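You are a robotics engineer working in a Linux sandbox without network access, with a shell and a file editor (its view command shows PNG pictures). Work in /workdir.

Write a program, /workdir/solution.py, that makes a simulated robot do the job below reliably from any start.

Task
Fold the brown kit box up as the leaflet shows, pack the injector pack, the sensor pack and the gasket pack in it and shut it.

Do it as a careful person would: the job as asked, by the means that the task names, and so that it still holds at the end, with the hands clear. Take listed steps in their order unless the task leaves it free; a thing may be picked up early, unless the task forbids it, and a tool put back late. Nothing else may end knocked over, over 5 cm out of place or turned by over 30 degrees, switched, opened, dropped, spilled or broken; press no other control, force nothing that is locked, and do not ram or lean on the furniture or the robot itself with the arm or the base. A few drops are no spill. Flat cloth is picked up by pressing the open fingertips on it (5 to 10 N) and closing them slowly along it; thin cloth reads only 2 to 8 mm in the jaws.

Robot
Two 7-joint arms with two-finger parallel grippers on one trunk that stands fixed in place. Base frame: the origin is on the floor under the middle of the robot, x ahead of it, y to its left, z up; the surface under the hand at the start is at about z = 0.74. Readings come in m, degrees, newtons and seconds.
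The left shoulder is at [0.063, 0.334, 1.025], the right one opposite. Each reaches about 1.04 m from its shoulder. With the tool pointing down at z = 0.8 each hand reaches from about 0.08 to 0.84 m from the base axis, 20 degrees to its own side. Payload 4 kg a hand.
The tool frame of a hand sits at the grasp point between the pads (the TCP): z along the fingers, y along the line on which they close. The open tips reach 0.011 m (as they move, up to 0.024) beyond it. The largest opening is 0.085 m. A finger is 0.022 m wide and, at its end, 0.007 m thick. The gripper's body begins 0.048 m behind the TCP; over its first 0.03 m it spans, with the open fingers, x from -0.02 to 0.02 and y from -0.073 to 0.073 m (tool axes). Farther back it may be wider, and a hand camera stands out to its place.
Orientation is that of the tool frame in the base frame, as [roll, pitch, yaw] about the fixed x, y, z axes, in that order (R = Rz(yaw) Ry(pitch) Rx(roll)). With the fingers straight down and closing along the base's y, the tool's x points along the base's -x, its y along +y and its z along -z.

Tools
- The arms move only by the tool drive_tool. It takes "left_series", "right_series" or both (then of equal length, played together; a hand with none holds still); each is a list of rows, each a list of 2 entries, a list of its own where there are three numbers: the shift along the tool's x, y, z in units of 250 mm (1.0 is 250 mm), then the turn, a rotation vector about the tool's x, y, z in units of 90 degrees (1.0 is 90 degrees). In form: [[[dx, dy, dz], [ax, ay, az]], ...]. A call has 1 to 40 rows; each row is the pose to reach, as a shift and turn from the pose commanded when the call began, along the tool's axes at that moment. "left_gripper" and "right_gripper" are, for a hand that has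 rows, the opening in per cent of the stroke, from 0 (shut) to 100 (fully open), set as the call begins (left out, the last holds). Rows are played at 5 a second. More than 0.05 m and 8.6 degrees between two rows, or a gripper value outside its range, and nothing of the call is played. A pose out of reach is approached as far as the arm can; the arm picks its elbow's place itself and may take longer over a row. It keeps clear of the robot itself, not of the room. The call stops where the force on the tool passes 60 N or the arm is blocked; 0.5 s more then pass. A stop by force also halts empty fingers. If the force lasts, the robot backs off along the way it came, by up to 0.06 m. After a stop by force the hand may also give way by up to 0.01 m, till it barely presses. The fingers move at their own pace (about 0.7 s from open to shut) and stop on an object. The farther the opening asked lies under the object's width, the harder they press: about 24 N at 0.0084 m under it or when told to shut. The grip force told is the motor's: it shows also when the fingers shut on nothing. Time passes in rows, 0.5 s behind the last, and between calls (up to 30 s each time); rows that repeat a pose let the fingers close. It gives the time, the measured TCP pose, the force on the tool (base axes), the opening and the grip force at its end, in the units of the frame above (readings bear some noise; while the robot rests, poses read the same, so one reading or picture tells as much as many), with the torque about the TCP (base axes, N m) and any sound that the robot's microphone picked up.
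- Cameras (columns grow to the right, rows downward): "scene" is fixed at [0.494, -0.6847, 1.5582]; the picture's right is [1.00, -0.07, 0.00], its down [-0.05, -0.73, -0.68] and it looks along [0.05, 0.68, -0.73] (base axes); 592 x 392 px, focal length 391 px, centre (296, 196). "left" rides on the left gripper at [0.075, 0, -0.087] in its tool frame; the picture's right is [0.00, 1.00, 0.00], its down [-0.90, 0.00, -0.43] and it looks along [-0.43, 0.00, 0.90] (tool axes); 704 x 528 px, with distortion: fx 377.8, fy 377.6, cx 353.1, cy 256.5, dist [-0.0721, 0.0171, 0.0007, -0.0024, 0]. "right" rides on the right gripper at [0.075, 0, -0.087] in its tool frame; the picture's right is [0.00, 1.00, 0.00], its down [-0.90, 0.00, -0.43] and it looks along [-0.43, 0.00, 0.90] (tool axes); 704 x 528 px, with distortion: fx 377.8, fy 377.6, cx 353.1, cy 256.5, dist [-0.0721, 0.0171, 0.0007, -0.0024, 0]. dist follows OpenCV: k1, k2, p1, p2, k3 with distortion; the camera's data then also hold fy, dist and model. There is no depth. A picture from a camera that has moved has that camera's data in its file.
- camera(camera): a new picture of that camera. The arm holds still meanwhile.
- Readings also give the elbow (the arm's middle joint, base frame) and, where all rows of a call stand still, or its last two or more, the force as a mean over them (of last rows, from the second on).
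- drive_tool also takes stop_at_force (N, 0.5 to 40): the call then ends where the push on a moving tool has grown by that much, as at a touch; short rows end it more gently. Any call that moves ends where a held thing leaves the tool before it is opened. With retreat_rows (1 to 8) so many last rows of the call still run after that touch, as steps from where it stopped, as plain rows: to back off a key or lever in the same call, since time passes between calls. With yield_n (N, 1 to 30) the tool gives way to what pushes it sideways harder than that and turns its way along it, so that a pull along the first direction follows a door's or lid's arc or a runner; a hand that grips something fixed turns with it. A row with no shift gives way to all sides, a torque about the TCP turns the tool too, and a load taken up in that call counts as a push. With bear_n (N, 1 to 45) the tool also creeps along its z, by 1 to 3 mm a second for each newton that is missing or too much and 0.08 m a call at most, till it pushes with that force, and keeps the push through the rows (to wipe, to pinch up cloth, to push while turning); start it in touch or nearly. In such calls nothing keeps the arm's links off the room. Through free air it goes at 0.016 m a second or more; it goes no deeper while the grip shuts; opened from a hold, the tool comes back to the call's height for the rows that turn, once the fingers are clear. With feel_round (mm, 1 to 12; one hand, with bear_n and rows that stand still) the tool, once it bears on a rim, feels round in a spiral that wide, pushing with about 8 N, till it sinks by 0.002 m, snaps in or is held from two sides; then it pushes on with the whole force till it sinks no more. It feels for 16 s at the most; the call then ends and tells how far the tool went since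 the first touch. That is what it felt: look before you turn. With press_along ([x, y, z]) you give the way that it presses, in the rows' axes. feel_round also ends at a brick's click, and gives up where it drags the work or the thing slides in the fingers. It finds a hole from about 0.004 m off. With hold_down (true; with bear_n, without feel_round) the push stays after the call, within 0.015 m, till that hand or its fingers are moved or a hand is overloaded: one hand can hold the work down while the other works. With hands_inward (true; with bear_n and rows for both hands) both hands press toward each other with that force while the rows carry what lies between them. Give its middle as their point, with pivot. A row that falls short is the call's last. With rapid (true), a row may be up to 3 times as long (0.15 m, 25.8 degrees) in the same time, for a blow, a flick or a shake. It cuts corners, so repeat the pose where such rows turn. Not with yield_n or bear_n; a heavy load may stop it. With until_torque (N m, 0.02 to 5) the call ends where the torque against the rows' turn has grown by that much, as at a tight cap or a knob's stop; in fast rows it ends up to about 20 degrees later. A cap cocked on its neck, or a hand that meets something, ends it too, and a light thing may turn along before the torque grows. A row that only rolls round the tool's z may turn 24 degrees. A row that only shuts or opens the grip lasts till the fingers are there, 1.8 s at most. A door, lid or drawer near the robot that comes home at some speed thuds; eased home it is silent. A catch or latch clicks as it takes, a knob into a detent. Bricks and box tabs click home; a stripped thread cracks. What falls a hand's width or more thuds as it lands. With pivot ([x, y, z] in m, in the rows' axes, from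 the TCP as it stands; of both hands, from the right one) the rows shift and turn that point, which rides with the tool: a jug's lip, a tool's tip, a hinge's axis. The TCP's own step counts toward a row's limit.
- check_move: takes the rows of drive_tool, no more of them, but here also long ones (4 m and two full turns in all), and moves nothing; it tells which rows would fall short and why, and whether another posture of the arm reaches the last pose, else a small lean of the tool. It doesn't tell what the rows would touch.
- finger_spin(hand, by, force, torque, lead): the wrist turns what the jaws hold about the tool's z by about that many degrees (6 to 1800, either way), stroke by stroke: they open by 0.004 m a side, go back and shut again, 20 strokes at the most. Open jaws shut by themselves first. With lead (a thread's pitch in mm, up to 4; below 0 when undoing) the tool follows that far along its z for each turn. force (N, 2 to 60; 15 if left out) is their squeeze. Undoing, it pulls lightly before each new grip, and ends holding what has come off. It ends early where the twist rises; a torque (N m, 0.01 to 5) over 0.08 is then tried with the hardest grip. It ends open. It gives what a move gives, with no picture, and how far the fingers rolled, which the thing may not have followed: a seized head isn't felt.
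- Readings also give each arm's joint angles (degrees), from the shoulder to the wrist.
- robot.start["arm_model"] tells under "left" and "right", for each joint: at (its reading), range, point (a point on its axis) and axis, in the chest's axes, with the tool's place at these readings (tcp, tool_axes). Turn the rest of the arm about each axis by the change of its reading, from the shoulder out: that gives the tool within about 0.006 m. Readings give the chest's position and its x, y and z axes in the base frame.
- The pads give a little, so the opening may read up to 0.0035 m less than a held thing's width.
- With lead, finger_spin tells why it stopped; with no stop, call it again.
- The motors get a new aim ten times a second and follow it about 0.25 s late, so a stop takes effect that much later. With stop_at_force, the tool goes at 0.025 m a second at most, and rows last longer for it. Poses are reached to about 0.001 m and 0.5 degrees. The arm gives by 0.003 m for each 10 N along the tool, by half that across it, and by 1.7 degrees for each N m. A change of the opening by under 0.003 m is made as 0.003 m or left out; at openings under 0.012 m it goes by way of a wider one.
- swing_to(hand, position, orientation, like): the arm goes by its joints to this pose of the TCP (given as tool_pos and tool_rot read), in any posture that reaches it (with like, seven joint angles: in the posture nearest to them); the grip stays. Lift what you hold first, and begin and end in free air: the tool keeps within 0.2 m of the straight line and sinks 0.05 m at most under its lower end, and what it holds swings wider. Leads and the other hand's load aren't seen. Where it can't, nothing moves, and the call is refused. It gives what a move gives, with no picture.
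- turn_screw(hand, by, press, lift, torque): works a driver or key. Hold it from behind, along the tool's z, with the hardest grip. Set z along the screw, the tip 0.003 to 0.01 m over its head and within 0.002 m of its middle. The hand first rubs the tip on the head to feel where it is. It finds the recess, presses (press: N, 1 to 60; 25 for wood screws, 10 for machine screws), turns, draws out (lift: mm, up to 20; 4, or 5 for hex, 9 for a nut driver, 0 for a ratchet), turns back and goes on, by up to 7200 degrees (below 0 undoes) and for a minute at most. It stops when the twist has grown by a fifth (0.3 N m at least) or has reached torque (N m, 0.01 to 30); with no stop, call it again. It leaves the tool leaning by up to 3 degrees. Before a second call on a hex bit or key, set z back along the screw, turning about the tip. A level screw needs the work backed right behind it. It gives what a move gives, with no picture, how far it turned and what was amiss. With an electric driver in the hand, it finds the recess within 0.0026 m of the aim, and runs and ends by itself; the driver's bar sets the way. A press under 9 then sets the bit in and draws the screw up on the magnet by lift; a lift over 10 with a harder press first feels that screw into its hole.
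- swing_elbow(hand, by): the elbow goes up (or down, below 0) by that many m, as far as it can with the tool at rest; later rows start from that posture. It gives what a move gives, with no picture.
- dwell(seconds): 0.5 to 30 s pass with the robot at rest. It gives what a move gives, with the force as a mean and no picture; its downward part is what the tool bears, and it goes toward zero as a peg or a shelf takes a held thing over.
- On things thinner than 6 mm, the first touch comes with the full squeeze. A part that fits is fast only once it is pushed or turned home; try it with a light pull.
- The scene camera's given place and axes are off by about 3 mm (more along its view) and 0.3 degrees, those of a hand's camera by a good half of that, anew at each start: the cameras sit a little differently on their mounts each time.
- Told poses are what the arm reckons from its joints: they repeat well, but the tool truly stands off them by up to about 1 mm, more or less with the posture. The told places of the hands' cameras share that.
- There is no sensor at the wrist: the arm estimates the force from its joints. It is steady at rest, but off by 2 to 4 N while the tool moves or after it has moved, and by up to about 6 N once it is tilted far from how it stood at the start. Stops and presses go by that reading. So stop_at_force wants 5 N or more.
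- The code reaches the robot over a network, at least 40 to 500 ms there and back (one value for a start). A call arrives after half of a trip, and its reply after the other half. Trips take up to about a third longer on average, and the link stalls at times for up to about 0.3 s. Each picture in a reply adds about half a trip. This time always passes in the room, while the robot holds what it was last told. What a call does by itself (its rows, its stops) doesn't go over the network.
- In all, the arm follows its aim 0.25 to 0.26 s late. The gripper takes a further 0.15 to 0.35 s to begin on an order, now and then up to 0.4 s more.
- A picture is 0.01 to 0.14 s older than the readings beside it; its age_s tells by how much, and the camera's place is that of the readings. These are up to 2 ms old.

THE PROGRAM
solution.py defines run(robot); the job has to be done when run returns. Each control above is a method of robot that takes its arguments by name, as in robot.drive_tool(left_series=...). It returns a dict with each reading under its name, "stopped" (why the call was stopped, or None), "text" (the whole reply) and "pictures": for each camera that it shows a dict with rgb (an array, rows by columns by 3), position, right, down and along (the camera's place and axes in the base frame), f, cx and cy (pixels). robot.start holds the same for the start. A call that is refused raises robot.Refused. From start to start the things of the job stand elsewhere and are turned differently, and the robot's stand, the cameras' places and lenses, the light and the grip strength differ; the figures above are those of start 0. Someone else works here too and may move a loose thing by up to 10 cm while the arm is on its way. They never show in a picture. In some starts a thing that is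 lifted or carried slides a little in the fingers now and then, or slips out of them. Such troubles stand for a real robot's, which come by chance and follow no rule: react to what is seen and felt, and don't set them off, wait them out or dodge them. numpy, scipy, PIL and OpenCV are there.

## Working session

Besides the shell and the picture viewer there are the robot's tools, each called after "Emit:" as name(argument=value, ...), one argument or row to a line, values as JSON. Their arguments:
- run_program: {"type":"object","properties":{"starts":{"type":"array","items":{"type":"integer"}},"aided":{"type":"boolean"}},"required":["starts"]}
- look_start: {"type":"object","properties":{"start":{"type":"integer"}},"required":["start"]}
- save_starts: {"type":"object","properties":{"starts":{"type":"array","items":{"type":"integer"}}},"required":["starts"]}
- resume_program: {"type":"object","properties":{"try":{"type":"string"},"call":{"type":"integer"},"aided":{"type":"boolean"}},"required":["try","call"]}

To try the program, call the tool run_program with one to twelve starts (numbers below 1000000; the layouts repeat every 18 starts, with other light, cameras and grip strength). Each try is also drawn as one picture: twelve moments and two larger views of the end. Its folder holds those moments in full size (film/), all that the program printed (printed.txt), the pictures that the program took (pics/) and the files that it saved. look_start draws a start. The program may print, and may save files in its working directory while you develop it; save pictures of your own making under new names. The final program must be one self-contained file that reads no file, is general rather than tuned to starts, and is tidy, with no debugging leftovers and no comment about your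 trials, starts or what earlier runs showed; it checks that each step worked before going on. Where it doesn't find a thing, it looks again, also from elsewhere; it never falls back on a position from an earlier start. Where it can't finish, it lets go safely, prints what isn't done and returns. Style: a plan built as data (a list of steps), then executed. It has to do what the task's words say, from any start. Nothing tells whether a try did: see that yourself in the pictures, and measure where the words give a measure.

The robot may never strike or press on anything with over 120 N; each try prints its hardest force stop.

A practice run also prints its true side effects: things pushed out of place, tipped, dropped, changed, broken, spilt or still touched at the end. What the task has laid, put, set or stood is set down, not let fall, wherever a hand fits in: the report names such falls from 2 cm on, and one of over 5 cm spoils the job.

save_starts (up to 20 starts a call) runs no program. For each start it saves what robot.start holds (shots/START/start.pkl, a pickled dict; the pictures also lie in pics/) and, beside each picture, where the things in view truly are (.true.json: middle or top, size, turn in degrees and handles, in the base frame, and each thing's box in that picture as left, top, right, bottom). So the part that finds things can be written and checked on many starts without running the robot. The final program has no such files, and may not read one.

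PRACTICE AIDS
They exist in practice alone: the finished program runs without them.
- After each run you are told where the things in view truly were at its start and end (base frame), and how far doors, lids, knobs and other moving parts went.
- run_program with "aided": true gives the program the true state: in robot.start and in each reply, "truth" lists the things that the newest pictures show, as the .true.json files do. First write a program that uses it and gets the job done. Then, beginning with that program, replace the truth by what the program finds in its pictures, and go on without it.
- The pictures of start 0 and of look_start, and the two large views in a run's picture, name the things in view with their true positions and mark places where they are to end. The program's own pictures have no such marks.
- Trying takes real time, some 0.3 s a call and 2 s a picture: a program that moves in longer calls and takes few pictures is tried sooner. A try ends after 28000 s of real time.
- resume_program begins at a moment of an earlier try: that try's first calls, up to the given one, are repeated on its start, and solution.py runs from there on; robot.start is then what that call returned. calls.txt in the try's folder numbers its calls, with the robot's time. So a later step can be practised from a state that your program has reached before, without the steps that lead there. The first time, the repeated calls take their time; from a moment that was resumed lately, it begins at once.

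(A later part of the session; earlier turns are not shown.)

```bash
cd /workdir; cat dev/plan.py; cat dev/dbg.py; cat dev/sub.py; cat dev/lg.sh
```

```text
# ---------------------------------------------------------------- the plan

# station: where the box has to lie (its middle's distance from the table's edge, and its y at a near and at a far table). wanted: the range that each
# crease has to rest in afterwards, or a pack that has to lie in the box. moves: other creases that the step disturbs.
Step = namedtuple('Step', 'title action station wanted how moves', defaults=(None, {}, {}, ()))
FAR_STATION, NEAR_STATION, FLAP_STATION = (48, 120, 120), (120, 120, 90), (55, 40, 80)
FRONT_STATION, PACK_STATION = (55, 115, 80), (130, 70, 40)

PLAN = [
    Step('find the things', Job.survey),
    Step('look at the blank', Job.look),
    Step('true the cameras', Job.calibrate),
    Step('fold the far side up', Job.fold, FAR_STATION, {'far side': (82, 97)},
         dict(panel='far side', hand='left', hinge=(101.5, 35), outward=0, length=53, angle=149, most=154, pin=(0, -45),
              lean=(20, 22), side=30, spin=0, seesaw=True, firm=3, hold=5), ('far front ear', 'far back ear')),
    Step('fold the near side up', Job.fold, NEAR_STATION, {'near side': (82, 97)},
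         dict(panel='near side', hand='right', hinge=(-101.5, -30), outward=180, length=53, angle=151, most=156,
              pin=(-20, 45, 10, 30), press=11, firm=3, hold=5), ('near front ear', 'near back ear')),
    Step('turn two ears in', Job.turn_ears, NEAR_STATION, {'near front ear': (76, 100), 'far back ear': (76, 104)},
         dict(left='near front ear', right='far back ear')),
    Step('turn the other ears in', Job.turn_ears, NEAR_STATION, {'far front ear': (76, 100), 'near back ear': (76, 104)},
         dict(left='far front ear', right='near back ear')),
    Step('fold the front wall up', Job.fold, FRONT_STATION, {'front wall': (36, 80)},
         dict(panel='front wall', hand='left', hinge=(0, 86.5), outward=90, length=51.7, angle=225, most=225,
              pin=(10, -20, 0, -18, -90), lean=(40, 0), depth=(14, 14), spin=-90, across=-50, beyond=22,
              links=((53.1, 90), (6.2, 97)), back=150)),
    Step('roll the inner wall in', Job.roll_front, None, {'front wall': (84, 96)}),
    Step('take the front as locked', Job.lock_front),
    Step('start the back wall', Job.break_back, NEAR_STATION, {'back wall': (9, 60)}),
    Step('fold the back wall up', Job.raise_back, NEAR_STATION, {'back wall': (22, 92)}),
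    Step('fold the far wing in', Job.fold, FAR_STATION, {'far wing': (87, 108)},
         dict(panel='far wing', hand='right', hinge=(96.5, -245), outward=0, length=45.8, angle=166, most=174, pin=(0, -180),
              lean=(20, 8), depth=(17, 8), side=-30, spin=0, seesaw=True)),
    Step('fold the near wing in', Job.fold, NEAR_STATION, {'near wing': (87, 108)},
         dict(panel='near wing', hand='left', hinge=(-96.5, -220), outward=180, length=45.8, angle=170, most=176,
              pin=(10, -270, 10, -30), press=11, lean=(22, 8), depth=(17, 8))),
    Step('fold the tuck flap in', Job.fold, FLAP_STATION, {'flap': (44, 78)},
         dict(panel='flap', hand='right', hinge=(0, -303), outward=-90, length=47, angle=108, most=135, pin=(10, -185, 0, 20, 90),
              lean=(40, 25), depth=(14, 11), spin=90, across=60, beyond=19)),
    *[Step(f'pack the {name}', Job.pack, PACK_STATION, {name: None}, dict(name=name)) for name in PACKS],
    Step('shut the lid', Job.shut, PACK_STATION, {'back wall': (82, 96), 'lid': (86, 100)}),
]


def run(robot):
    job = Job(robot)
    for number, step in enumerate(PLAN):
        try:
            job.carry_out(step)
        except (Failed, robot.Refused) as failure:
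            job.let_go()
            print(f'Stopped ({failure}). Not done:', '; '.join(s.title for s in PLAN[number:]))
            return
    print('The box is folded, packed and shut.')


# ======== development only ========
import pickle, time as _time, traceback, builtins
np.set_printoptions(precision=1, suppress=True, linewidth=220)
_LOG = open('log.txt', 'w', buffering=1)
_JL = open('joints.txt', 'w', buffering=1)
_S = dict(T={}, vis={}, shots=[], calls=0, job=None)
def log(*a): builtins.print(*a, file=_LOG)
def print(*a): builtins.print(*a); log('>>', *a)
def _nm(t): return t['name'].replace('brown kit box', '').strip().replace('left', 'far').replace('right', 'near').replace('lid wing', 'wing').replace('lid flap', 'flap')
def _short(k): return {'far wing': 'FWG', 'near wing': 'NWG'}.get(k) or ''.join(w[0] for w in k.split()).upper()
def _take(r):
    _S['vis'] = {_nm(t): t for t in r.get('truth', [])}; _S['T'].update(_S['vis'])
def _true_box():
    t = _S['T'].get('')
    if not t: return None
    c = np.array(t['centre']) * 1000
    tilt = t['tilt'] if t['tilt'] > 12 else 0
    return flat(c[0], c[1], t['yaw'] % 360 - 180) @ shift(y=86.5 * (1 - cos(tilt)) + 1.3 * sin(tilt))
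class _Robot:
    def __init__(s, r): s.r = r; s.start = r.start; s.Refused = r.Refused; _take(r.start)
    def __getattr__(s, name):
        def call(**kw):
            _S['calls'] += 1
            try: r = getattr(s.r, name)(**kw)
            except s.r.Refused as e:
                log(f'  !! refused {name}: {e}'); raise
            _take(r)
            if name == 'camera':
                p = r['pictures'][kw['camera']]
                j = _S['job']
                _S['shots'].append(dict(p, rgb=None, call=_S['calls'], truth=r.get('truth'), hand=kw['camera'], state=dict(j.state), edge=j.edge, locked=set(j.locked)))
                _S['shots'][-1]['rgb'] = cv2.imencode('.png', p['rgb'][:, :, ::-1])[1]
                with open('shots.pkl', 'ab') as f: pickle.dump(_S['shots'][-1], f)
                _S['shots'][-1]['rgb'] = None
            else:
                builtins.print(_S['calls'], name[:5], *[np.round(r[h + '_joint angles']).astype(int) for h in HANDS], file=_JL)
                for l in r['text'].split('\n'):
                    if l.strip() and not any(k in l for k in ('mean force', 'time:', '_tool_', '_wrist_', '_moment', '_finger_', '_joint a', '_elbow', 'chest', 'stops so far', 'joints allow')): log(f'  ! #{_S["calls"]}', l[:260])
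            return r
        return call
def _mark(s, tag):
    n = s.arms.now; b = _true_box(); B = s.box[:3, :3].T if 'x' in s.state else np.eye(3)
    where = f'box {(np.linalg.inv(s.box) @ b)[:2, 3]} {heading(b) - heading(s.box):.1f} tilt {_S["T"][""]["tilt"]}' if b is not None and 'x' in s.state else ''
    log(f'  {tag:6s} #{_S["calls"]} t={n["time"]:.0f}', ' '.join(f'{_short(k)}={t["now"]:.0f}' for k, t in sorted(_S['vis'].items()) if abs(t.get('now', 0)) > 1), where,
        *[f'{h[0]}{np.round(B @ n[h + "_wrist_force"]).astype(int)}g{s.arms.gap(h):.1f}' for h in HANDS])
Job.mark = _mark
def _wrap(name, after):
    old = getattr(Job, name)
    def new(s, *a, **k):
        r = old(s, *a, **k); after(s, r, *a, **k); return r
    setattr(Job, name, new)
_view = Arms.view
def _v(s, hand):
    d = apart(s.pose(hand), s.aim[hand])
    if d[0] > 1.5 or d[1] > 0.8: log(f'  off    #{_S["calls"]} {hand} {(s.pose(hand) - s.aim[hand])[:3, 3]} {d[1]:.1f}')
    return _view(s, hand)
Arms.view = _v
_find_box = find_box
def find_box(views, edge, state, scanned=(), refined=()):
    t0 = _time.process_time(); r = _find_box(views, edge, state, scanned, refined); T = _S['T']; b = _true_box()
    V = {}
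    for sh in _S['shots'][-len(views):]: V.update({_nm(t): t for t in sh['truth'] or []})
    if r is None: log(f'  fit    #{_S["calls"]} NONE', 'true', None if b is None else (b[:2, 3], heading(b)))
    else: log(f'  fit    #{_S["calls"]} t={_S["job"].arms.now["time"]:.0f} {r["fit"]:.2f} at ({r["x"] - edge:.0f},{r["y"]:.0f},{r["yaw"]:.1f})' + ' ONLID' * int(r['on lid']), '' if b is None else f'err ({r["x"] - b[0, 3]:.1f},{r["y"] - b[1, 3]:.1f},{r["yaw"] - heading(b):.1f})',
        ' '.join(f'{_short(k)}={r[k]:.0f}' + (f'/{V[k]["now"]:.0f}' if k in V else '') for k in HINGES if abs(r[k]) > 3 or abs(V.get(k, {}).get('now', 0)) > 3), f'[{_time.process_time() - t0:.1f}s]')
    return r
def _packs(s, r, names=PACKS):
    out = []
    for n in r:
        f = s.packs[n]; t = _S['T'].get(n)
        e = np.r_[f[:2, 3] - np.array(t["centre"][:2]) * 1000, (heading(f) - t["yaw"] + 90) % 180 - 90] if t else np.zeros(3)
        if abs(e).max() > 3 or len(names) == 1: out.append(f'{n[:3]} {f[:2, 3]} e{e}')
    if out: log('  packs ', ' | '.join(out))
_wrap('note_packs', _packs)
_carry_out = Job.carry_out
def _co(s, step):
    builtins.print('==', step.title, file=_JL); log(f'== {step.title} #{_S["calls"]} t={s.arms.now["time"]:.0f} edge={s.edge}'); _S['job'] = s
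    pickle.dump(dict(state=s.state, locked=s.locked, edge=s.edge, packs=s.packs), open(f'at_{_S["calls"]}_{PLAN.index(step)}.pkl', 'wb')) if 0 else None
    log('   STATE', repr(dict(mount={h: [round(float(v), 1) for v in m] for h, m in s.arms.mount.items()}, state={k: round(float(v), 1) for k, v in s.state.items()}, locked=sorted(s.locked), edge=s.edge and float(s.edge), packs={k: [round(float(v), 1) for v in (*f[:2, 3], heading(f))] for k, f in s.packs.items()})))
    _carry_out(s, step)
Job.carry_out = _co
_run = run
RESUME = None
def run(robot):
    global PLAN
    if RESUME:
        first, saved, call = RESUME
        _S['calls'] = call
        init = Job.__init__
        def again(s, r):
            init(s, r); s.arms.mount = {h: np.array(m) for h, m in saved.get('mount', s.arms.mount).items()}; s.state = {'on lid': 0, **saved['state']}; s.locked = set(saved['locked']); s.edge = saved['edge']; s.packs = {k: flat(*v) for k, v in saved['packs'].items()}
        Job.__init__ = again
        PLAN = PLAN[[s.title for s in PLAN].index(first):]
    if LAST: PLAN = PLAN[:[s.title for s in PLAN].index(LAST) + 1]
    try: _run(_Robot(robot))
    except Exception:
        log(traceback.format_exc()); raise
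LAST = None
def sub(f,pairs):
    s=open(f).read()
    for a,b in pairs:
        assert s.count(a)==1,(f,s.count(a),a)
        s=s.replace(a,b)
    open(f,'w').write(s)
def cut(f,start,end,new):
    s=open(f).read(); i=s.index(start); j=s.index(end,i) if end else len(s)
    open(f,'w').write(s[:i]+new+s[j:])
#!/bin/bash
# lg.sh RUN [from-title]
f=$(ls -d /workdir/runs/$1*/log.txt | head -1)
grep -v "STATE" $f | sed -n "/^== ${2:-}/,\$p" | sed -E 's/\[[0-9.]+s\]//; s/ tilt 0//; s/(FFE|NFE|FW|WT|IW|FS|NS)=(90|89|88|91|92|87)(\/(8[7-9]|9[0-2]))? //g; s/  +/ /g; s/stopped in row ([0-9]+) \((l|r)[a-z]* hand\): the held thing left.*/held-left \2\1/' | cut -c1-210
```

```bash
cd /workdir; ls runs | tail -20; dev/lg.sh 043 | head -120
```

```text
034_start7
035_start7
036_start12
036_start15
036_start4
036_start5
037_start0
038_start20
038_start22
038_start25
038_start30
039_start25
040_start20
040_start21
040_start25
040_start30
041_start21
042_start21
042_start22
043_start21
== start the back wall #135 t=283 edge=402.0
 front #138 t=290 FBE=87 NBE=87 box [ 0.4 -0.6] 0.5 l[ 0 -1 1]g9.6 r[-2 3 1]g85.3
 fit #143 t=296 0.94 at (121,100,0.0) err (-0.2,-0.4,0.0) FBE=88/87 NBE=89/87 
 folded #145 t=306 BW=48 FBE=87 NBE=87 NWG=6 box [ 2.2 -0.6] 1.0 l[-3 1 18]g0.0 r[-4 0 2]g0.0
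 fit #149 t=312 0.93 at (122,99,1.0) err (0.3,0.0,-0.0) FBE=88/87 NBE=89/87 BW=12/13 
== fold the back wall up #149 t=312 edge=402.0
 front #152 t=320 BW=13 FBE=87 NBE=87 box [-0.3 0. ] 0.0 l[-3 0 2]g9.6 r[-1 1 1]g85.3
 up #154 t=329 BW=70 FBE=88 L=43 NBE=88 NWG=1 box [-0.3 0. ] 0.0 l[-1 2 0]g9.6 r[-4 -4 -1]g0.0
 firm #155 t=330 BW=71 FBE=88 L=43 NBE=88 NWG=1 box [-0.3 0. ] 0.0 l[-2 1 0]g9.6 r[-3 -3 0]g0.0
 fit #163 t=343 0.64 at (122,100,1.0) err (-0.7,0.8,-0.0) FBE=88/87 NBE=88 BW=42/28 L=0/20 
== fold the far wing in #163 t=343 edge=402.0
 front #166 t=351 BW=28 FBE=87 IW=93 NBE=87 box [-0.3 -0.8] 0.0 l[-1 -1 0]g9.6 r[0 2 0]g85.3
 fit #171 t=357 0.71 at (48,120,-0.1) err (-0.3,0.3,-0.1) FBE=87/87 NBE=89/87 IW=90/93 BW=36/26 L=0/18 
 set #173 t=370 BW=25 FBE=86 FWG=35 IW=93 L=10 NBE=87 NWG=1 box [ 2.8 -2.8] -1.9 tilt 34 l[-3 2 23]g86.8 r[ 6 -3 -2]g0.0
 folded #175 t=377 BW=25 FBE=86 FWG=164 IW=93 L=10 NBE=87 NWG=1 box [ 4.8 -2.8] -1.9 tilt 34 l[-4 1 22]g86.8 r[ 2 -1 3]g0.0
 ! #176 held-left l10
 fit #180 t=384 0.87 at (48,113,0.5) err (-0.3,0.1,-0.5) FBE=88/86 NBE=88/87 IW=90/93 BW=29/24 L=0/15 FWG=94/94 
== fold the near wing in #180 t=384 edge=402.0
 front #183 t=392 BW=24 FBE=86 IW=94 NBE=87 box [ 0.3 -0.1] 0.5 l[-2 -1 1]g9.6 r[-1 0 0]g85.3
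 fit #188 t=398 0.87 at (120,100,-0.3) err (0.3,0.3,-0.3) FBE=87/86 NBE=87/87 WT=90/86 IW=90/93 BW=29/24 L=0/15 FWG=93/94 
 set #189 t=406 BW=24 FBE=86 FWG=94 L=10 NBE=87 NWG=1 WT=86 box [-0.3 -1.6] 0.3 tilt 33 l[-1 -1 -2]g0.0 r[-7 -3 18]g0.0
 folded #191 t=415 BW=24 FBE=86 FWG=94 L=10 NBE=87 NWG=165 WT=86 box [ 5. -0.6] -0.7 tilt 33 l[-2 0 4]g0.0 r[-4 -3 17]g0.0
 fit #195 t=421 0.91 at (125,101,-0.7) err (-0.2,0.1,0.3) FBE=87/86 NBE=89/87 WT=90/86 IW=90/93 BW=28 L=0/14 FWG=94/94 NWG=91/94 
== fold the tuck flap in #195 t=421 edge=402.0
 front #198 t=429 BW=23 FBE=86 IW=94 NBE=87 WT=86 box [ 0.2 -1.1] -0.3 l[-1 1 0]g9.6 r[-1 1 1]g85.3
 fit #203 t=435 0.88 at (55,68,0.0) err (-0.4,0.5,0.0) FBE=87/86 NBE=88/87 WT=90/86 IW=90/93 BW=27/23 L=0/16 FWG=94/94 NWG=88/94 
 set #204 t=443 BW=24 FBE=86 FWG=94 IW=93 L=9 NBE=87 NWG=94 WT=86 box [ 0.4 -0.8] 0.0 tilt 33 l[-4 3 15]g0.0 r[-4 -1 -1]g0.0
 folded #206 t=451 BW=24 FBE=86 FWG=94 F=100 IW=93 L=8 NBE=87 NWG=94 WT=86 box [5.4 1.3] 0.0 tilt 32 l[-2 4 12]g0.0 r[-4 -5 -1]g0.0
 fit #210 t=457 0.89 at (60,69,-0.2) err (-0.4,-0.3,-0.2) FBE=88/86 NBE=90/87 WT=90/86 IW=90/93 BW=28 L=0/14 FWG=94/94 NWG=90/94 F=66/55 
== pack the injector pack #210 t=457 edge=402.0
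 front #213 t=465 BW=23 FBE=86 F=55 IW=94 NBE=87 WT=86 box [ 0.4 -0.7] 0.2 l[ 0 -1 0]g9.6 r[-1 3 0]g85.3
 fit #218 t=471 0.89 at (130,50,-0.4) err (-0.6,0.6,-0.4) FBE=87/86 NBE=88 WT=90/86 IW=90/94 BW=29/23 L=0/15 FWG=94/94 NWG=91/94 F=66/55 
 packs inj [804.5 255.5] e[ 0.5 -0.5 -0.4]
 off #222 left [0.7 0.3 2.9] 0.4
 packs inj [804. 255.3] e[-0. -0.7 -0.3]
 held #226 t=483 FBE=86 FWG=94 F=55 IW=94 L=15 NWG=94 WT=86 box [ 0.6 -0.6] 0.4 l[-1 -1 2]g39.3 r[-1 1 1]g85.3
 down #228 t=488 BW=23 FWG=94 F=55 IW=94 L=15 NWG=94 WT=86 box [ 0.6 -0.6] 0.4 l[-1 -2 0]g39.3 r[-1 1 1]g85.3
 packs inj [712.6 439.5] e[ 0.6 -0.5 -0.3]
 held #234 t=498 BW=23 FWG=94 F=55 IW=94 L=15 NWG=94 WT=86 box [ 0.6 -0.6] 0.4 l[ 0 -1 1]g39.3 r[-2 2 2]g85.3
 down #236 t=507 BW=23 FBE=86 IW=94 L=15 NBE=87 WT=86 box [-0.4 -0.6] 0.4 l[-1 0 4]g39.3 r[-2 2 3]g85.3
 off #238 left [-0.3 -0.8 -2.2] 0.3
 fit #240 t=512 0.90 at (130,50,-0.4) err (0.4,0.6,-0.4) FBE=87/86 NBE=88 WT=90/86 IW=90/94 BW=29/23 L=0/15 FWG=94/94 NWG=91/94 F=66/55 
== pack the sensor pack #240 t=512 edge=402.0
 packs sen [510.7 458.2] e[-0.3 -0.8 -0.1]
 held #245 t=522 FWG=94 F=55 IW=94 L=15 NWG=94 WT=86 box [-0.4 -0.6] 0.4 l[-1 -1 -1]g46.8 r[-1 1 1]g85.3
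 down #247 t=529 BW=23 FBE=86 IW=94 NBE=87 NWG=94 WT=86 box [-0.4 -0.6] 0.4 l[ 0 -1 4]g46.8 r[-1 0 1]g85.3
 fit #251 t=534 0.90 at (131,50,-0.3) err (0.7,0.6,-0.3) FBE=88/86 NBE=88/87 WT=90/86 IW=90/94 BW=29/23 L=0/15 FWG=94/94 NWG=91/94 F=66/55 
== pack the gasket pack #251 t=534 edge=402.0
 packs gas [ 504.3 -470.9] e[ 0.3 -0.9 0. ]
 held #256 t=544 BW=23 FWG=94 F=55 IW=94 L=15 NBE=87 NWG=94 WT=86 box [-0.7 -0.6] 0.3 l[-1 0 0]g84.8 r[0 2 1]g50.4
 down #258 t=554 BW=23 FBE=86 FWG=94 IW=94 NBE=87 WT=86 box [-0.7 -0.6] 0.3 l[-2 0 -1]g84.8 r[0 0 1]g50.4
 fit #262 t=559 0.90 at (130,49,-0.3) err (0.4,0.3,-0.3) FBE=88/86 NBE=89 WT=90/86 IW=90/94 BW=29/23 L=0/15 FWG=94/94 NWG=92/94 F=66/55 
 packs inj [507.6 0.7] e[-1.4 0.7 3.5] | sen [488.9 65.2] e[-3.1 -1.8 -2.2]
== shut the lid #262 t=559 edge=402.0
 up #265 t=574 BW=74 FBE=89 FWG=94 IW=94 L=36 NBE=88 NWG=94 WT=86 box [0.6 0.7] 0.3 l[0 1 0]g60.1 r[-3 -3 -1]g0.0
 lid #267 t=578 BW=90 FBE=90 F=55 IW=94 L=61 NBE=90 NWG=94 WT=86 box [0.6 0.7] 0.3 l[ 1 2 -1]g60.1 r[-5 -7 12]g0.0
 flap #268 t=582 BW=90 FBE=90 FWG=94 F=56 IW=94 L=67 NBE=90 NWG=94 WT=86 box [0.6 1.7] 0.3 l[0 0 0]g40.0 r[-4 -5 10]g0.0
 back #269 t=584 BW=90 FBE=90 F=56 IW=94 L=67 NBE=90 NWG=94 WT=86 box [0.6 1.7] 0.3 l[0 0 1]g40.0 r[-1 -1 -1]g0.0
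 push #270 t=586 BW=89 FBE=90 F=101 IW=94 L=69 NBE=90 NWG=94 WT=86 box [1.6 0.7] 0.3 l[0 4 0]g40.3 r[-2 -7 1]g0.0
 in #271 t=587 BW=89 FBE=90 F=104 IW=94 L=80 NBE=90 NWG=94 WT=86 box [1.6 0.7] 0.3 l[0 3 0]g40.3 r[-2 -6 1]g0.0
 off #272 t=589 BW=86 FBE=89 F=92 IW=94 L=80 NBE=89 NWG=94 WT=86 box [0.6 6.7] 0.3 l[ 0 -1 0]g40.0 r[-1 0 0]g0.0
 down #273 t=591 BW=88 FBE=90 F=88 IW=94 L=92 NBE=90 NWG=94 WT=86 box [0.6 3.7] 0.3 l[1 0 2]g40.0 r[-1 0 0]g0.0
 left #275 t=596 BW=88 FBE=90 F=88 IW=94 L=92 NBE=90 NWG=94 WT=86 box [0.6 3.7] 0.3 l[ 0 -2 -2]g40.0 r[-3 1 -2]g0.0
 wait #276 t=601 BW=88 FBE=90 F=88 IW=94 L=92 NBE=90 NWG=94 WT=86 box [0.6 3.7] 0.3 l[ 0 -2 -2]g40.0 r[-3 1 -2]g0.0
 fit #279 t=606 0.94 at (131,53,-0.5) err (0.1,-0.3,-0.5) FBE=82/90 NBE=83/90 WT=90/86 IW=90/94 BW=88/88 L=92/92 FWG=99/93 NWG=103 F=87/88 
>> The box is folded, packed and shut.
```

```bash
cd /workdir; dev/lg.sh 040_start21 "fold the far wing" | head -120; diff /tmp/dev_040/plan.py dev/plan.py
```

```text
18,20d17
<     Step('crease the far wing', Job.fold, FAR_STATION, {'far wing': (87, 108)},
<          dict(panel='far wing', hand='right', hinge=(96.5, -245), outward=0, length=45.8, angle=166, most=174, pin=(0, -180),
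<               lean=(20, 8), depth=(17, 8), side=-30, spin=0, seesaw=True)),
24,26d20
<     Step('crease the near wing', Job.fold, NEAR_STATION, {'near wing': (87, 108)},
<          dict(panel='near wing', hand='left', hinge=(-96.5, -220), outward=180, length=45.8, angle=170, most=176,
<               pin=(10, -270, 10, -30), press=11, lean=(22, 8), depth=(17, 8))),
31,33d24
<     Step('crease the tuck flap', Job.fold, FLAP_STATION, {'flap': (44, 78)},
<          dict(panel='flap', hand='right', hinge=(0, -303), outward=-90, length=47, angle=108, most=135, pin=(10, -185, 0, 20, 90),
<               lean=(40, 25), depth=(14, 11), spin=90, across=60, beyond=19)),
40,41c31,41
<     Step('start the back wall', Job.break_back, FRONT_STATION, {'back wall': (0, 60)}),
<     Step('fold the back wall up', Job.raise_back, PACK_STATION, {'back wall': (10, 92)}),
---
>     Step('start the back wall', Job.break_back, NEAR_STATION, {'back wall': (9, 60)}),
>     Step('fold the back wall up', Job.raise_back, NEAR_STATION, {'back wall': (22, 92)}),
>     Step('fold the far wing in', Job.fold, FAR_STATION, {'far wing': (87, 108)},
>          dict(panel='far wing', hand='right', hinge=(96.5, -245), outward=0, length=45.8, angle=166, most=174, pin=(0, -180),
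>               lean=(20, 8), depth=(17, 8), side=-30, spin=0, seesaw=True)),
>     Step('fold the near wing in', Job.fold, NEAR_STATION, {'near wing': (87, 108)},
>          dict(panel='near wing', hand='left', hinge=(-96.5, -220), outward=180, length=45.8, angle=170, most=176,
>               pin=(10, -270, 10, -30), press=11, lean=(22, 8), depth=(17, 8))),
>     Step('fold the tuck flap in', Job.fold, FLAP_STATION, {'flap': (44, 78)},
>          dict(panel='flap', hand='right', hinge=(0, -303), outward=-90, length=47, angle=108, most=135, pin=(10, -185, 0, 20, 90),
>               lean=(40, 25), depth=(14, 11), spin=90, across=60, beyond=19)),
```

```bash
cd /workdir; ls pics start0/pics; ls runs/043_start21 runs/043_start21/film; ls /tmp/*.png 2>/dev/null | tail -30
```

```text
pics:

start0/pics:
000_left.json
000_left.png
000_right.json
000_right.png
000_scene.json
000_scene.png
runs/043_start21:
calls.txt
film
film.png
joints.txt
log.txt
pics
printed.txt
shots.pkl
solution.py

runs/043_start21/film:
00_0s.png
01_30s.png
02_55s.png
03_86s.png
04_110s.png
05_142s.png
06_194s.png
07_243s.png
08_309s.png
09_411s.png
10_516s.png
11_606s.png
/tmp/a.png
/tmp/b.png
/tmp/f.png
/tmp/lay.png
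/tmp/leaf.png
/tmp/m0.png
/tmp/m1.png
/tmp/o.png
/tmp/v.png
/tmp/v2.png
/tmp/w.png
```

View /tmp/leaf.png

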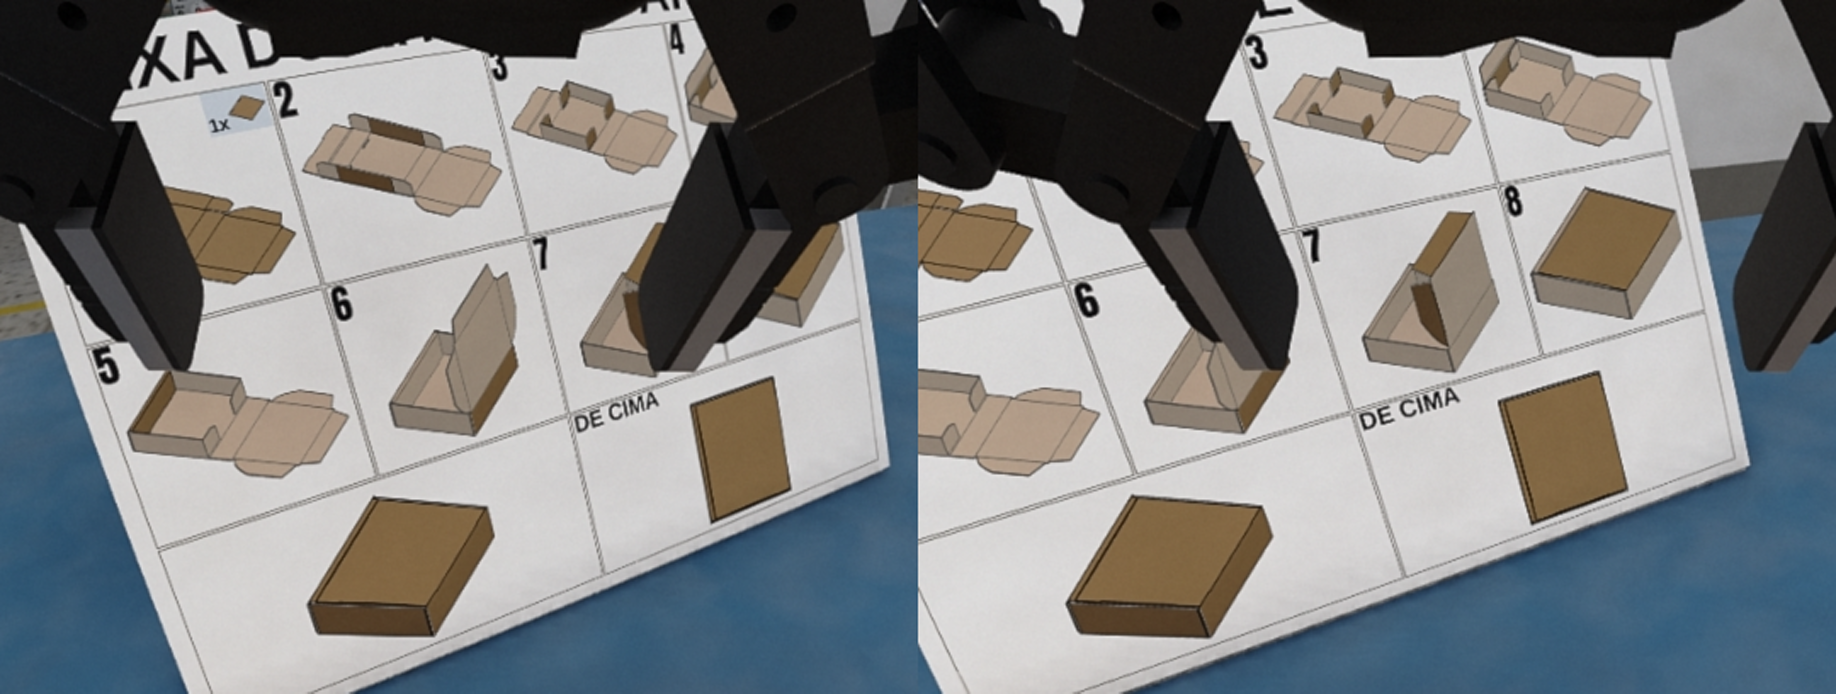

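View /workdir/runs/043_start21/film.png

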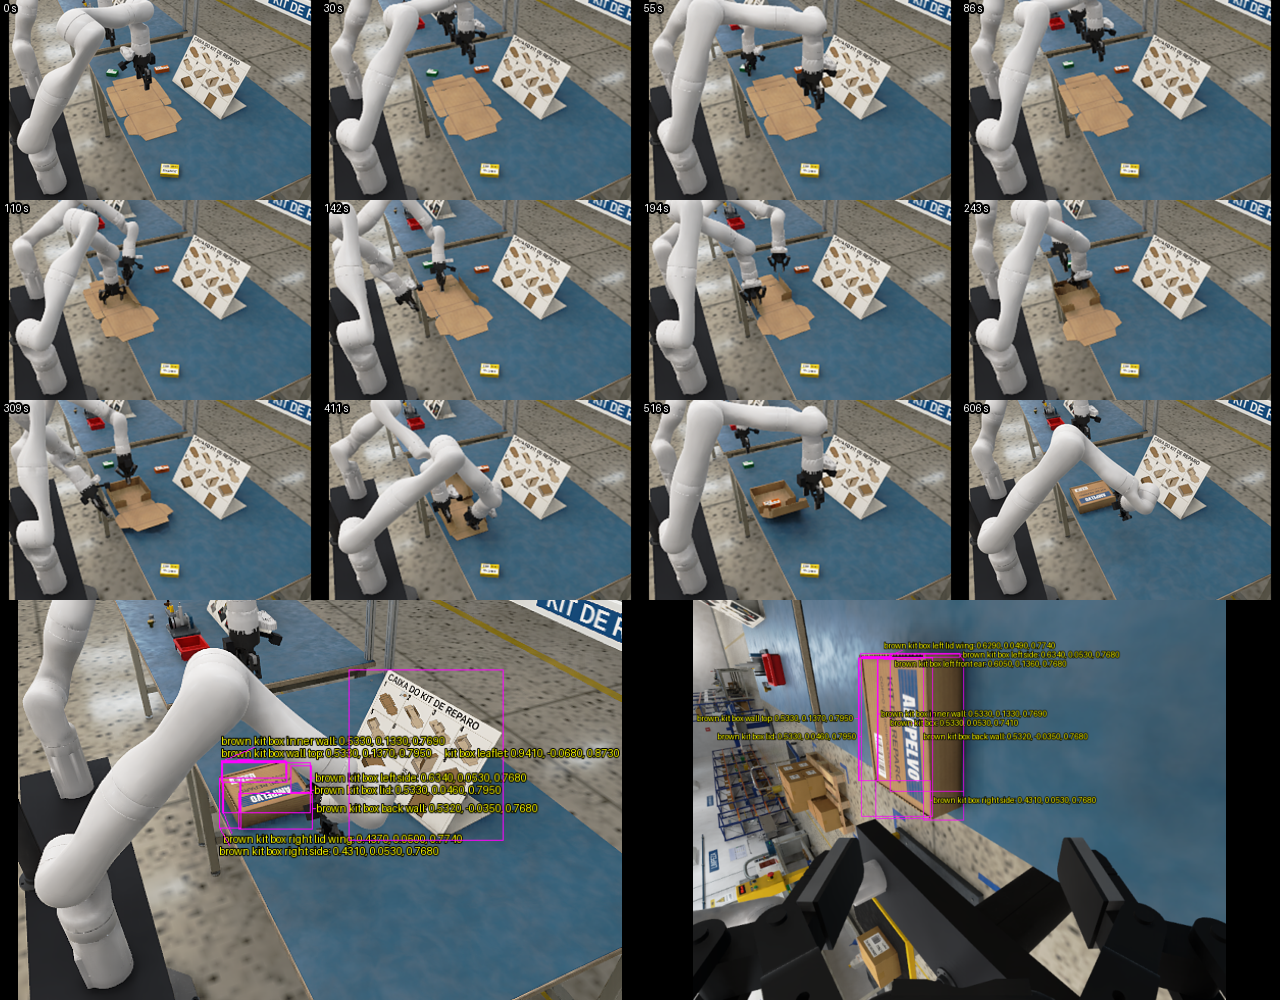

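```bash
cd /workdir; for r in 040_start20 040_start21 040_start25 040_start30; do echo $r; dev/lg.sh $r "start the back wall" | grep -E "^ (up|firm|folded|fit|lid|flap|back|push|in|off|down) " | head -7 | cut -c1-170; done; dev/lg.sh 041 | head -40; dev/lg.sh 042_start21 "start the back wall" | head -40
```

```text
040_start20
 folded #179 t=429 BW=50 FBE=87 L=4 NBE=87 NWG=96 box [ 1.5 -0.6] 1.5 l[-1 0 21]g0.0 r[-4 -5 -3]g0.0
 fit #183 t=435 0.87 at (60,108,1.6) err (0.5,0.3,-0.4) FBE=87/87 NBE=88/87 BW=12 FWG=94/94 NWG=95/96 F=57/54 
 fit #191 t=448 0.89 at (131,58,0.1) err (1.2,-0.9,0.1) FBE=87/87 NBE=89/87 BW=12/13 FWG=94/94 NWG=95/96 F=56 
 up #196 t=465 BW=88 FBE=90 FWG=94 L=6 NBE=90 NWG=96 box [-0.2 -0.1] -0.1 l[0 0 0]g9.5 r[ 3 -3 1]g0.0
 firm #196 t=465 BW=88 FBE=90 FWG=94 L=6 NBE=90 NWG=96 box [-0.2 -0.1] -0.1 l[0 0 0]g9.5 r[ 3 -3 1]g0.0
 fit #203 t=479 0.88 at (131,57,0.2) err (1.2,0.4,0.2) FBE=86/87 NBE=88/88 BW=32/34 FWG=94/94 NWG=92/96 F=57/54 
 fit #217 t=503 0.87 at (131,57,0.2) err (1.2,0.4,0.2) FBE=87/87 NBE=89 BW=32/34 FWG=94/94 NWG=93/96 F=57/54 
040_start21
 folded #160 t=370 BW=49 FBE=87 L=4 NBE=87 NWG=94 box [ 2.3 -0.4] 0.2 l[-4 2 23]g0.0 r[-5 1 -2]g0.0
 fit #164 t=375 0.90 at (57,92,1.5) err (-0.1,-0.6,-0.5) FBE=89/87 NBE=89/87 BW=12/13 FWG=94/94 NWG=94/94 F=57 
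 fit #172 t=388 0.92 at (130,51,-0.4) err (0.0,0.8,-0.4) FBE=88/87 NBE=87/87 BW=11/12 FWG=94/94 NWG=95/94 F=57 
 up #177 t=404 BW=87 FBE=89 FWG=94 L=6 NBE=89 NWG=94 box [-1. 0.2] -0.6 l[ 0 1 -1]g9.6 r[-3 -4 -1]g0.0
 firm #177 t=404 BW=87 FBE=89 FWG=94 L=6 NBE=89 NWG=94 box [-1. 0.2] -0.6 l[ 0 1 -1]g9.6 r[-3 -4 -1]g0.0
 off #183 right [ 0.2 2. -0.1] 0.5
 fit #184 t=417 0.92 at (130,51,-0.9) err (0.6,0.1,0.1) FBE=89/88 NBE=89 BW=33/33 FWG=94/94 NWG=94/94 F=56/55 
040_start25
 folded #161 t=374 BW=48 FBE=87 L=4 NBE=87 NWG=95 box [ 3.2 -0.6] 1.2 l[-2 1 20]g0.0 r[-3 0 -4]g0.0
 fit #165 t=380 0.92 at (55,77,1.9) err (1.3,-0.8,-0.1) FBE=88/87 NBE=89/87 BW=12/13 FWG=94/93 NWG=95/95 F=58/55 
 fit #173 t=392 0.94 at (130,39,-0.4) err (0.7,-0.7,-0.4) FBE=87/87 NBE=89/87 BW=11/12 FWG=94/93 NWG=96/95 F=57/55 
 up #178 t=408 BW=88 FBE=90 FWG=93 L=6 NBE=90 NWG=95 box [-1.7 -0.3] -0.6 l[ 1 1 -1]g9.7 r[ 3 -4 -1]g0.0
 firm #178 t=408 BW=88 FBE=90 FWG=93 L=6 NBE=90 NWG=95 box [-1.7 -0.3] -0.6 l[ 1 1 -1]g9.7 r[ 3 -4 -1]g0.0
 fit #185 t=420 0.94 at (129,38,-0.8) err (1.4,-0.5,0.2) FBE=88/87 NBE=89/87 BW=31/34 FWG=94/93 NWG=93/95 F=57/55 
 off #186 left [1.2 0.4 1.5] 0.2
040_start30
 folded #143 t=402 BW=49 FBE=88 L=4 NBE=87 NWG=96 box [ 2. -1.2] 1.1 l[-1 0 21]g0.0 r[-5 -2 -2]g0.0
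 fit #147 t=408 0.92 at (58,94,1.5) err (-0.5,1.2,0.5) FBE=89/88 NBE=90/87 BW=13 FWG=96/95 NWG=96/96 F=59/56 
 fit #155 t=424 0.95 at (131,51,0.3) err (-0.2,1.1,0.3) FBE=88/88 NBE=89/87 BW=11/13 FWG=96/95 NWG=96/96 F=59 
 up #160 t=443 BW=87 FBE=89 FWG=95 L=6 NBE=89 NWG=96 box [ 0.2 -0.1] -0.3 l[0 1 2]g9.6 r[ 0 -2 0]g0.0
 firm #160 t=443 BW=87 FBE=89 FWG=95 L=6 NBE=89 NWG=96 box [ 0.2 -0.1] -0.3 l[0 1 2]g9.6 r[ 0 -2 0]g0.0
 fit #167 t=459 0.94 at (131,53,0.3) err (-0.2,1.6,0.3) FBE=88/88 NBE=89/87 BW=34/35 FWG=95/95 NWG=96/95 F=56/56 
 off #171 left [ 0.8 -0.2 1.6] 0.3
== pack the injector pack #182 t=417 edge=402.0
 over #183 t=420 BW=33 FBE=88 FWG=94 F=55 NBE=87 NWG=94 box [-0.6 -0.1] -0.1 l[ 0 -1 -1]g85.3 r[-2 1 2]g0.0
 a22 #184 t=421 BW=28 FBE=88 FWG=94 F=55 L=-1 NBE=87 NWG=94 box [-0.6 -0.1] -0.1 tilt 7 l[-1 -1 -1]g85.3 r[-1 1 1]g0.0
 a11 #185 t=422 BW=28 FBE=87 FWG=94 F=55 L=-1 NBE=87 NWG=94 box [-0.5 -4.1] -0.1 tilt 17 l[ 0 -1 -1]g85.3 r[-1 1 1]g0.0
 a0 #186 t=423 BW=28 FBE=87 FWG=94 F=55 NBE=86 NWG=94 box [ -0.4 -11.1] -0.1 tilt 28 l[ 0 -1 -1]g85.3 r[-2 2 3]g0.0
 pin #187 t=423 BW=29 FBE=87 FWG=94 F=55 NBE=86 NWG=94 box [ -0.4 -11.1] -0.1 tilt 29 l[ 0 -1 0]g85.3 r[-6 1 14]g0.0
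 wait #188 t=434 BW=29 FBE=87 FWG=94 F=55 NBE=86 NWG=94 box [ -0.4 -11.1] -0.1 tilt 29 l[ 0 -1 -1]g85.3 r[-6 1 14]g0.0
 up #189 t=437 BW=29 FBE=87 FWG=94 F=55 NBE=86 NWG=94 box [ -0.4 -11.1] -0.1 tilt 28 l[ 0 -1 -1]g85.3 r[-2 1 -1]g0.0
 fit #192 NONE true (array([531., 40.]), np.float64(-1.0))
 fit #195 NONE true (array([531., 40.]), np.float64(-1.0))
 fit #198 NONE true (array([531., 40.]), np.float64(-1.0))
 fit #198 NONE true (array([531., 40.]), np.float64(-1.0))
 fit #198 NONE true (array([531., 40.]), np.float64(-1.0))
 fit #201 NONE true (array([531., 40.]), np.float64(-1.0))
 fit #201 NONE true (array([531., 40.]), np.float64(-1.0))
 fit #201 NONE true (array([531., 40.]), np.float64(-1.0))
 fit #204 NONE true (array([531., 40.]), np.float64(-1.0))
 fit #204 NONE true (array([531., 40.]), np.float64(-1.0))
 fit #204 NONE true (array([531., 40.]), np.float64(-1.0))
 fit #207 NONE true (array([531., 40.]), np.float64(-1.0))
 fit #207 NONE true (array([531., 40.]), np.float64(-1.0))
 fit #207 NONE true (array([531., 40.]), np.float64(-1.0))
>> pack the injector pack: the box was not found
 fit #215 NONE true (array([531., 40.]), np.float64(-1.0))
 fit #218 NONE true (array([531., 40.]), np.float64(-1.0))
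 fit #221 NONE true (array([531., 40.]), np.float64(-1.0))
 fit #221 NONE true (array([531., 40.]), np.float64(-1.0))
 fit #221 NONE true (array([531., 40.]), np.float64(-1.0))
 fit #224 NONE true (array([531., 40.]), np.float64(-1.0))
 fit #224 NONE true (array([531., 40.]), np.float64(-1.0))
 fit #224 NONE true (array([531., 40.]), np.float64(-1.0))
 off #226 right [-0.7 -1.3 -0.4] 0.1
 fit #227 NONE true (array([531., 40.]), np.float64(-1.0))
 fit #227 NONE true (array([531., 40.]), np.float64(-1.0))
 fit #227 NONE true (array([531., 40.]), np.float64(-1.0))
 fit #230 NONE true (array([531., 40.]), np.float64(-1.0))
 fit #230 NONE true (array([531., 40.]), np.float64(-1.0))
 fit #230 NONE true (array([531., 40.]), np.float64(-1.0))
>> pack the injector pack: the box was not found
 fit #238 NONE true (array([531., 40.]), np.float64(-1.0))
== start the back wall #135 t=283 edge=402.0
 folded #137 t=292 FBE=87 NBE=87 box [ 4.4 -0.6] 1.5 l[ 0 2 20]g0.0 r[-1 1 0]g0.0
 fit #141 t=298 0.93 at (59,87,1.7) err (-0.4,-0.7,-0.3) FBE=89/87 NBE=90/87 
>> start the back wall: not yet right: back wall
 folded #143 t=307 FBE=87 NBE=87 box [ 3.4 -0.4] 1.3 l[-3 2 20]g0.0 r[0 0 1]g0.0
 fit #147 t=313 0.94 at (61,87,3.0) err (-0.2,-0.7,-0.0) FBE=89/87 NBE=90/87 
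>> start the back wall: not yet right: back wall
 front #150 t=320 FBE=87 NBE=87 box [ 0.2 -0.3] 0.0 l[-1 -2 1]g9.6 r[-1 2 0]g84.8
 fit #155 t=326 0.93 at (55,91,-0.2) err (0.3,-0.1,-0.2) FBE=89/87 NBE=90/87 
 folded #157 t=335 FBE=87 NBE=87 box [3.7 0.1] 1.2 l[-2 2 22]g0.0 r[ 0 -1 1]g0.0
 fit #161 t=340 0.93 at (58,91,1.1) err (-0.1,-0.1,0.1) FBE=89/87 NBE=90/87 
>> start the back wall: not yet right: back wall
 folded #163 t=350 FBE=87 NBE=87 box [3.1 0. ] 1.9 l[-1 2 22]g0.0 r[0 2 1]g0.0
 fit #167 t=355 0.93 at (60,91,2.5) err (-0.2,-0.1,-0.5) FBE=89/87 NBE=90/87 
>> start the back wall: not yet right: back wall
 front #170 t=363 FBE=87 NBE=87 box [0.2 0.1] 0.5 l[ 0 -1 1]g9.6 r[-1 3 1]g85.3
 fit #175 t=369 0.92 at (55,91,-0.1) err (0.0,-0.8,-0.1) FBE=89/87 NBE=91/87 
 folded #177 t=377 FBE=87 NBE=87 box [ 4. -0.2] 1.1 l[-1 2 21]g0.0 r[-1 1 0]g0.0
 fit #181 t=383 0.93 at (57,91,1.4) err (0.2,-1.1,-0.6) FBE=89/87 NBE=91/87 
>> start the back wall: not yet right: back wall
>> Stopped (start the back wall). Not done: start the back wall; fold the back wall up; fold the far wing in; fold the near wing in; fold the tuck flap in; pack the injector pack; pack the sensor pack; pack the
```

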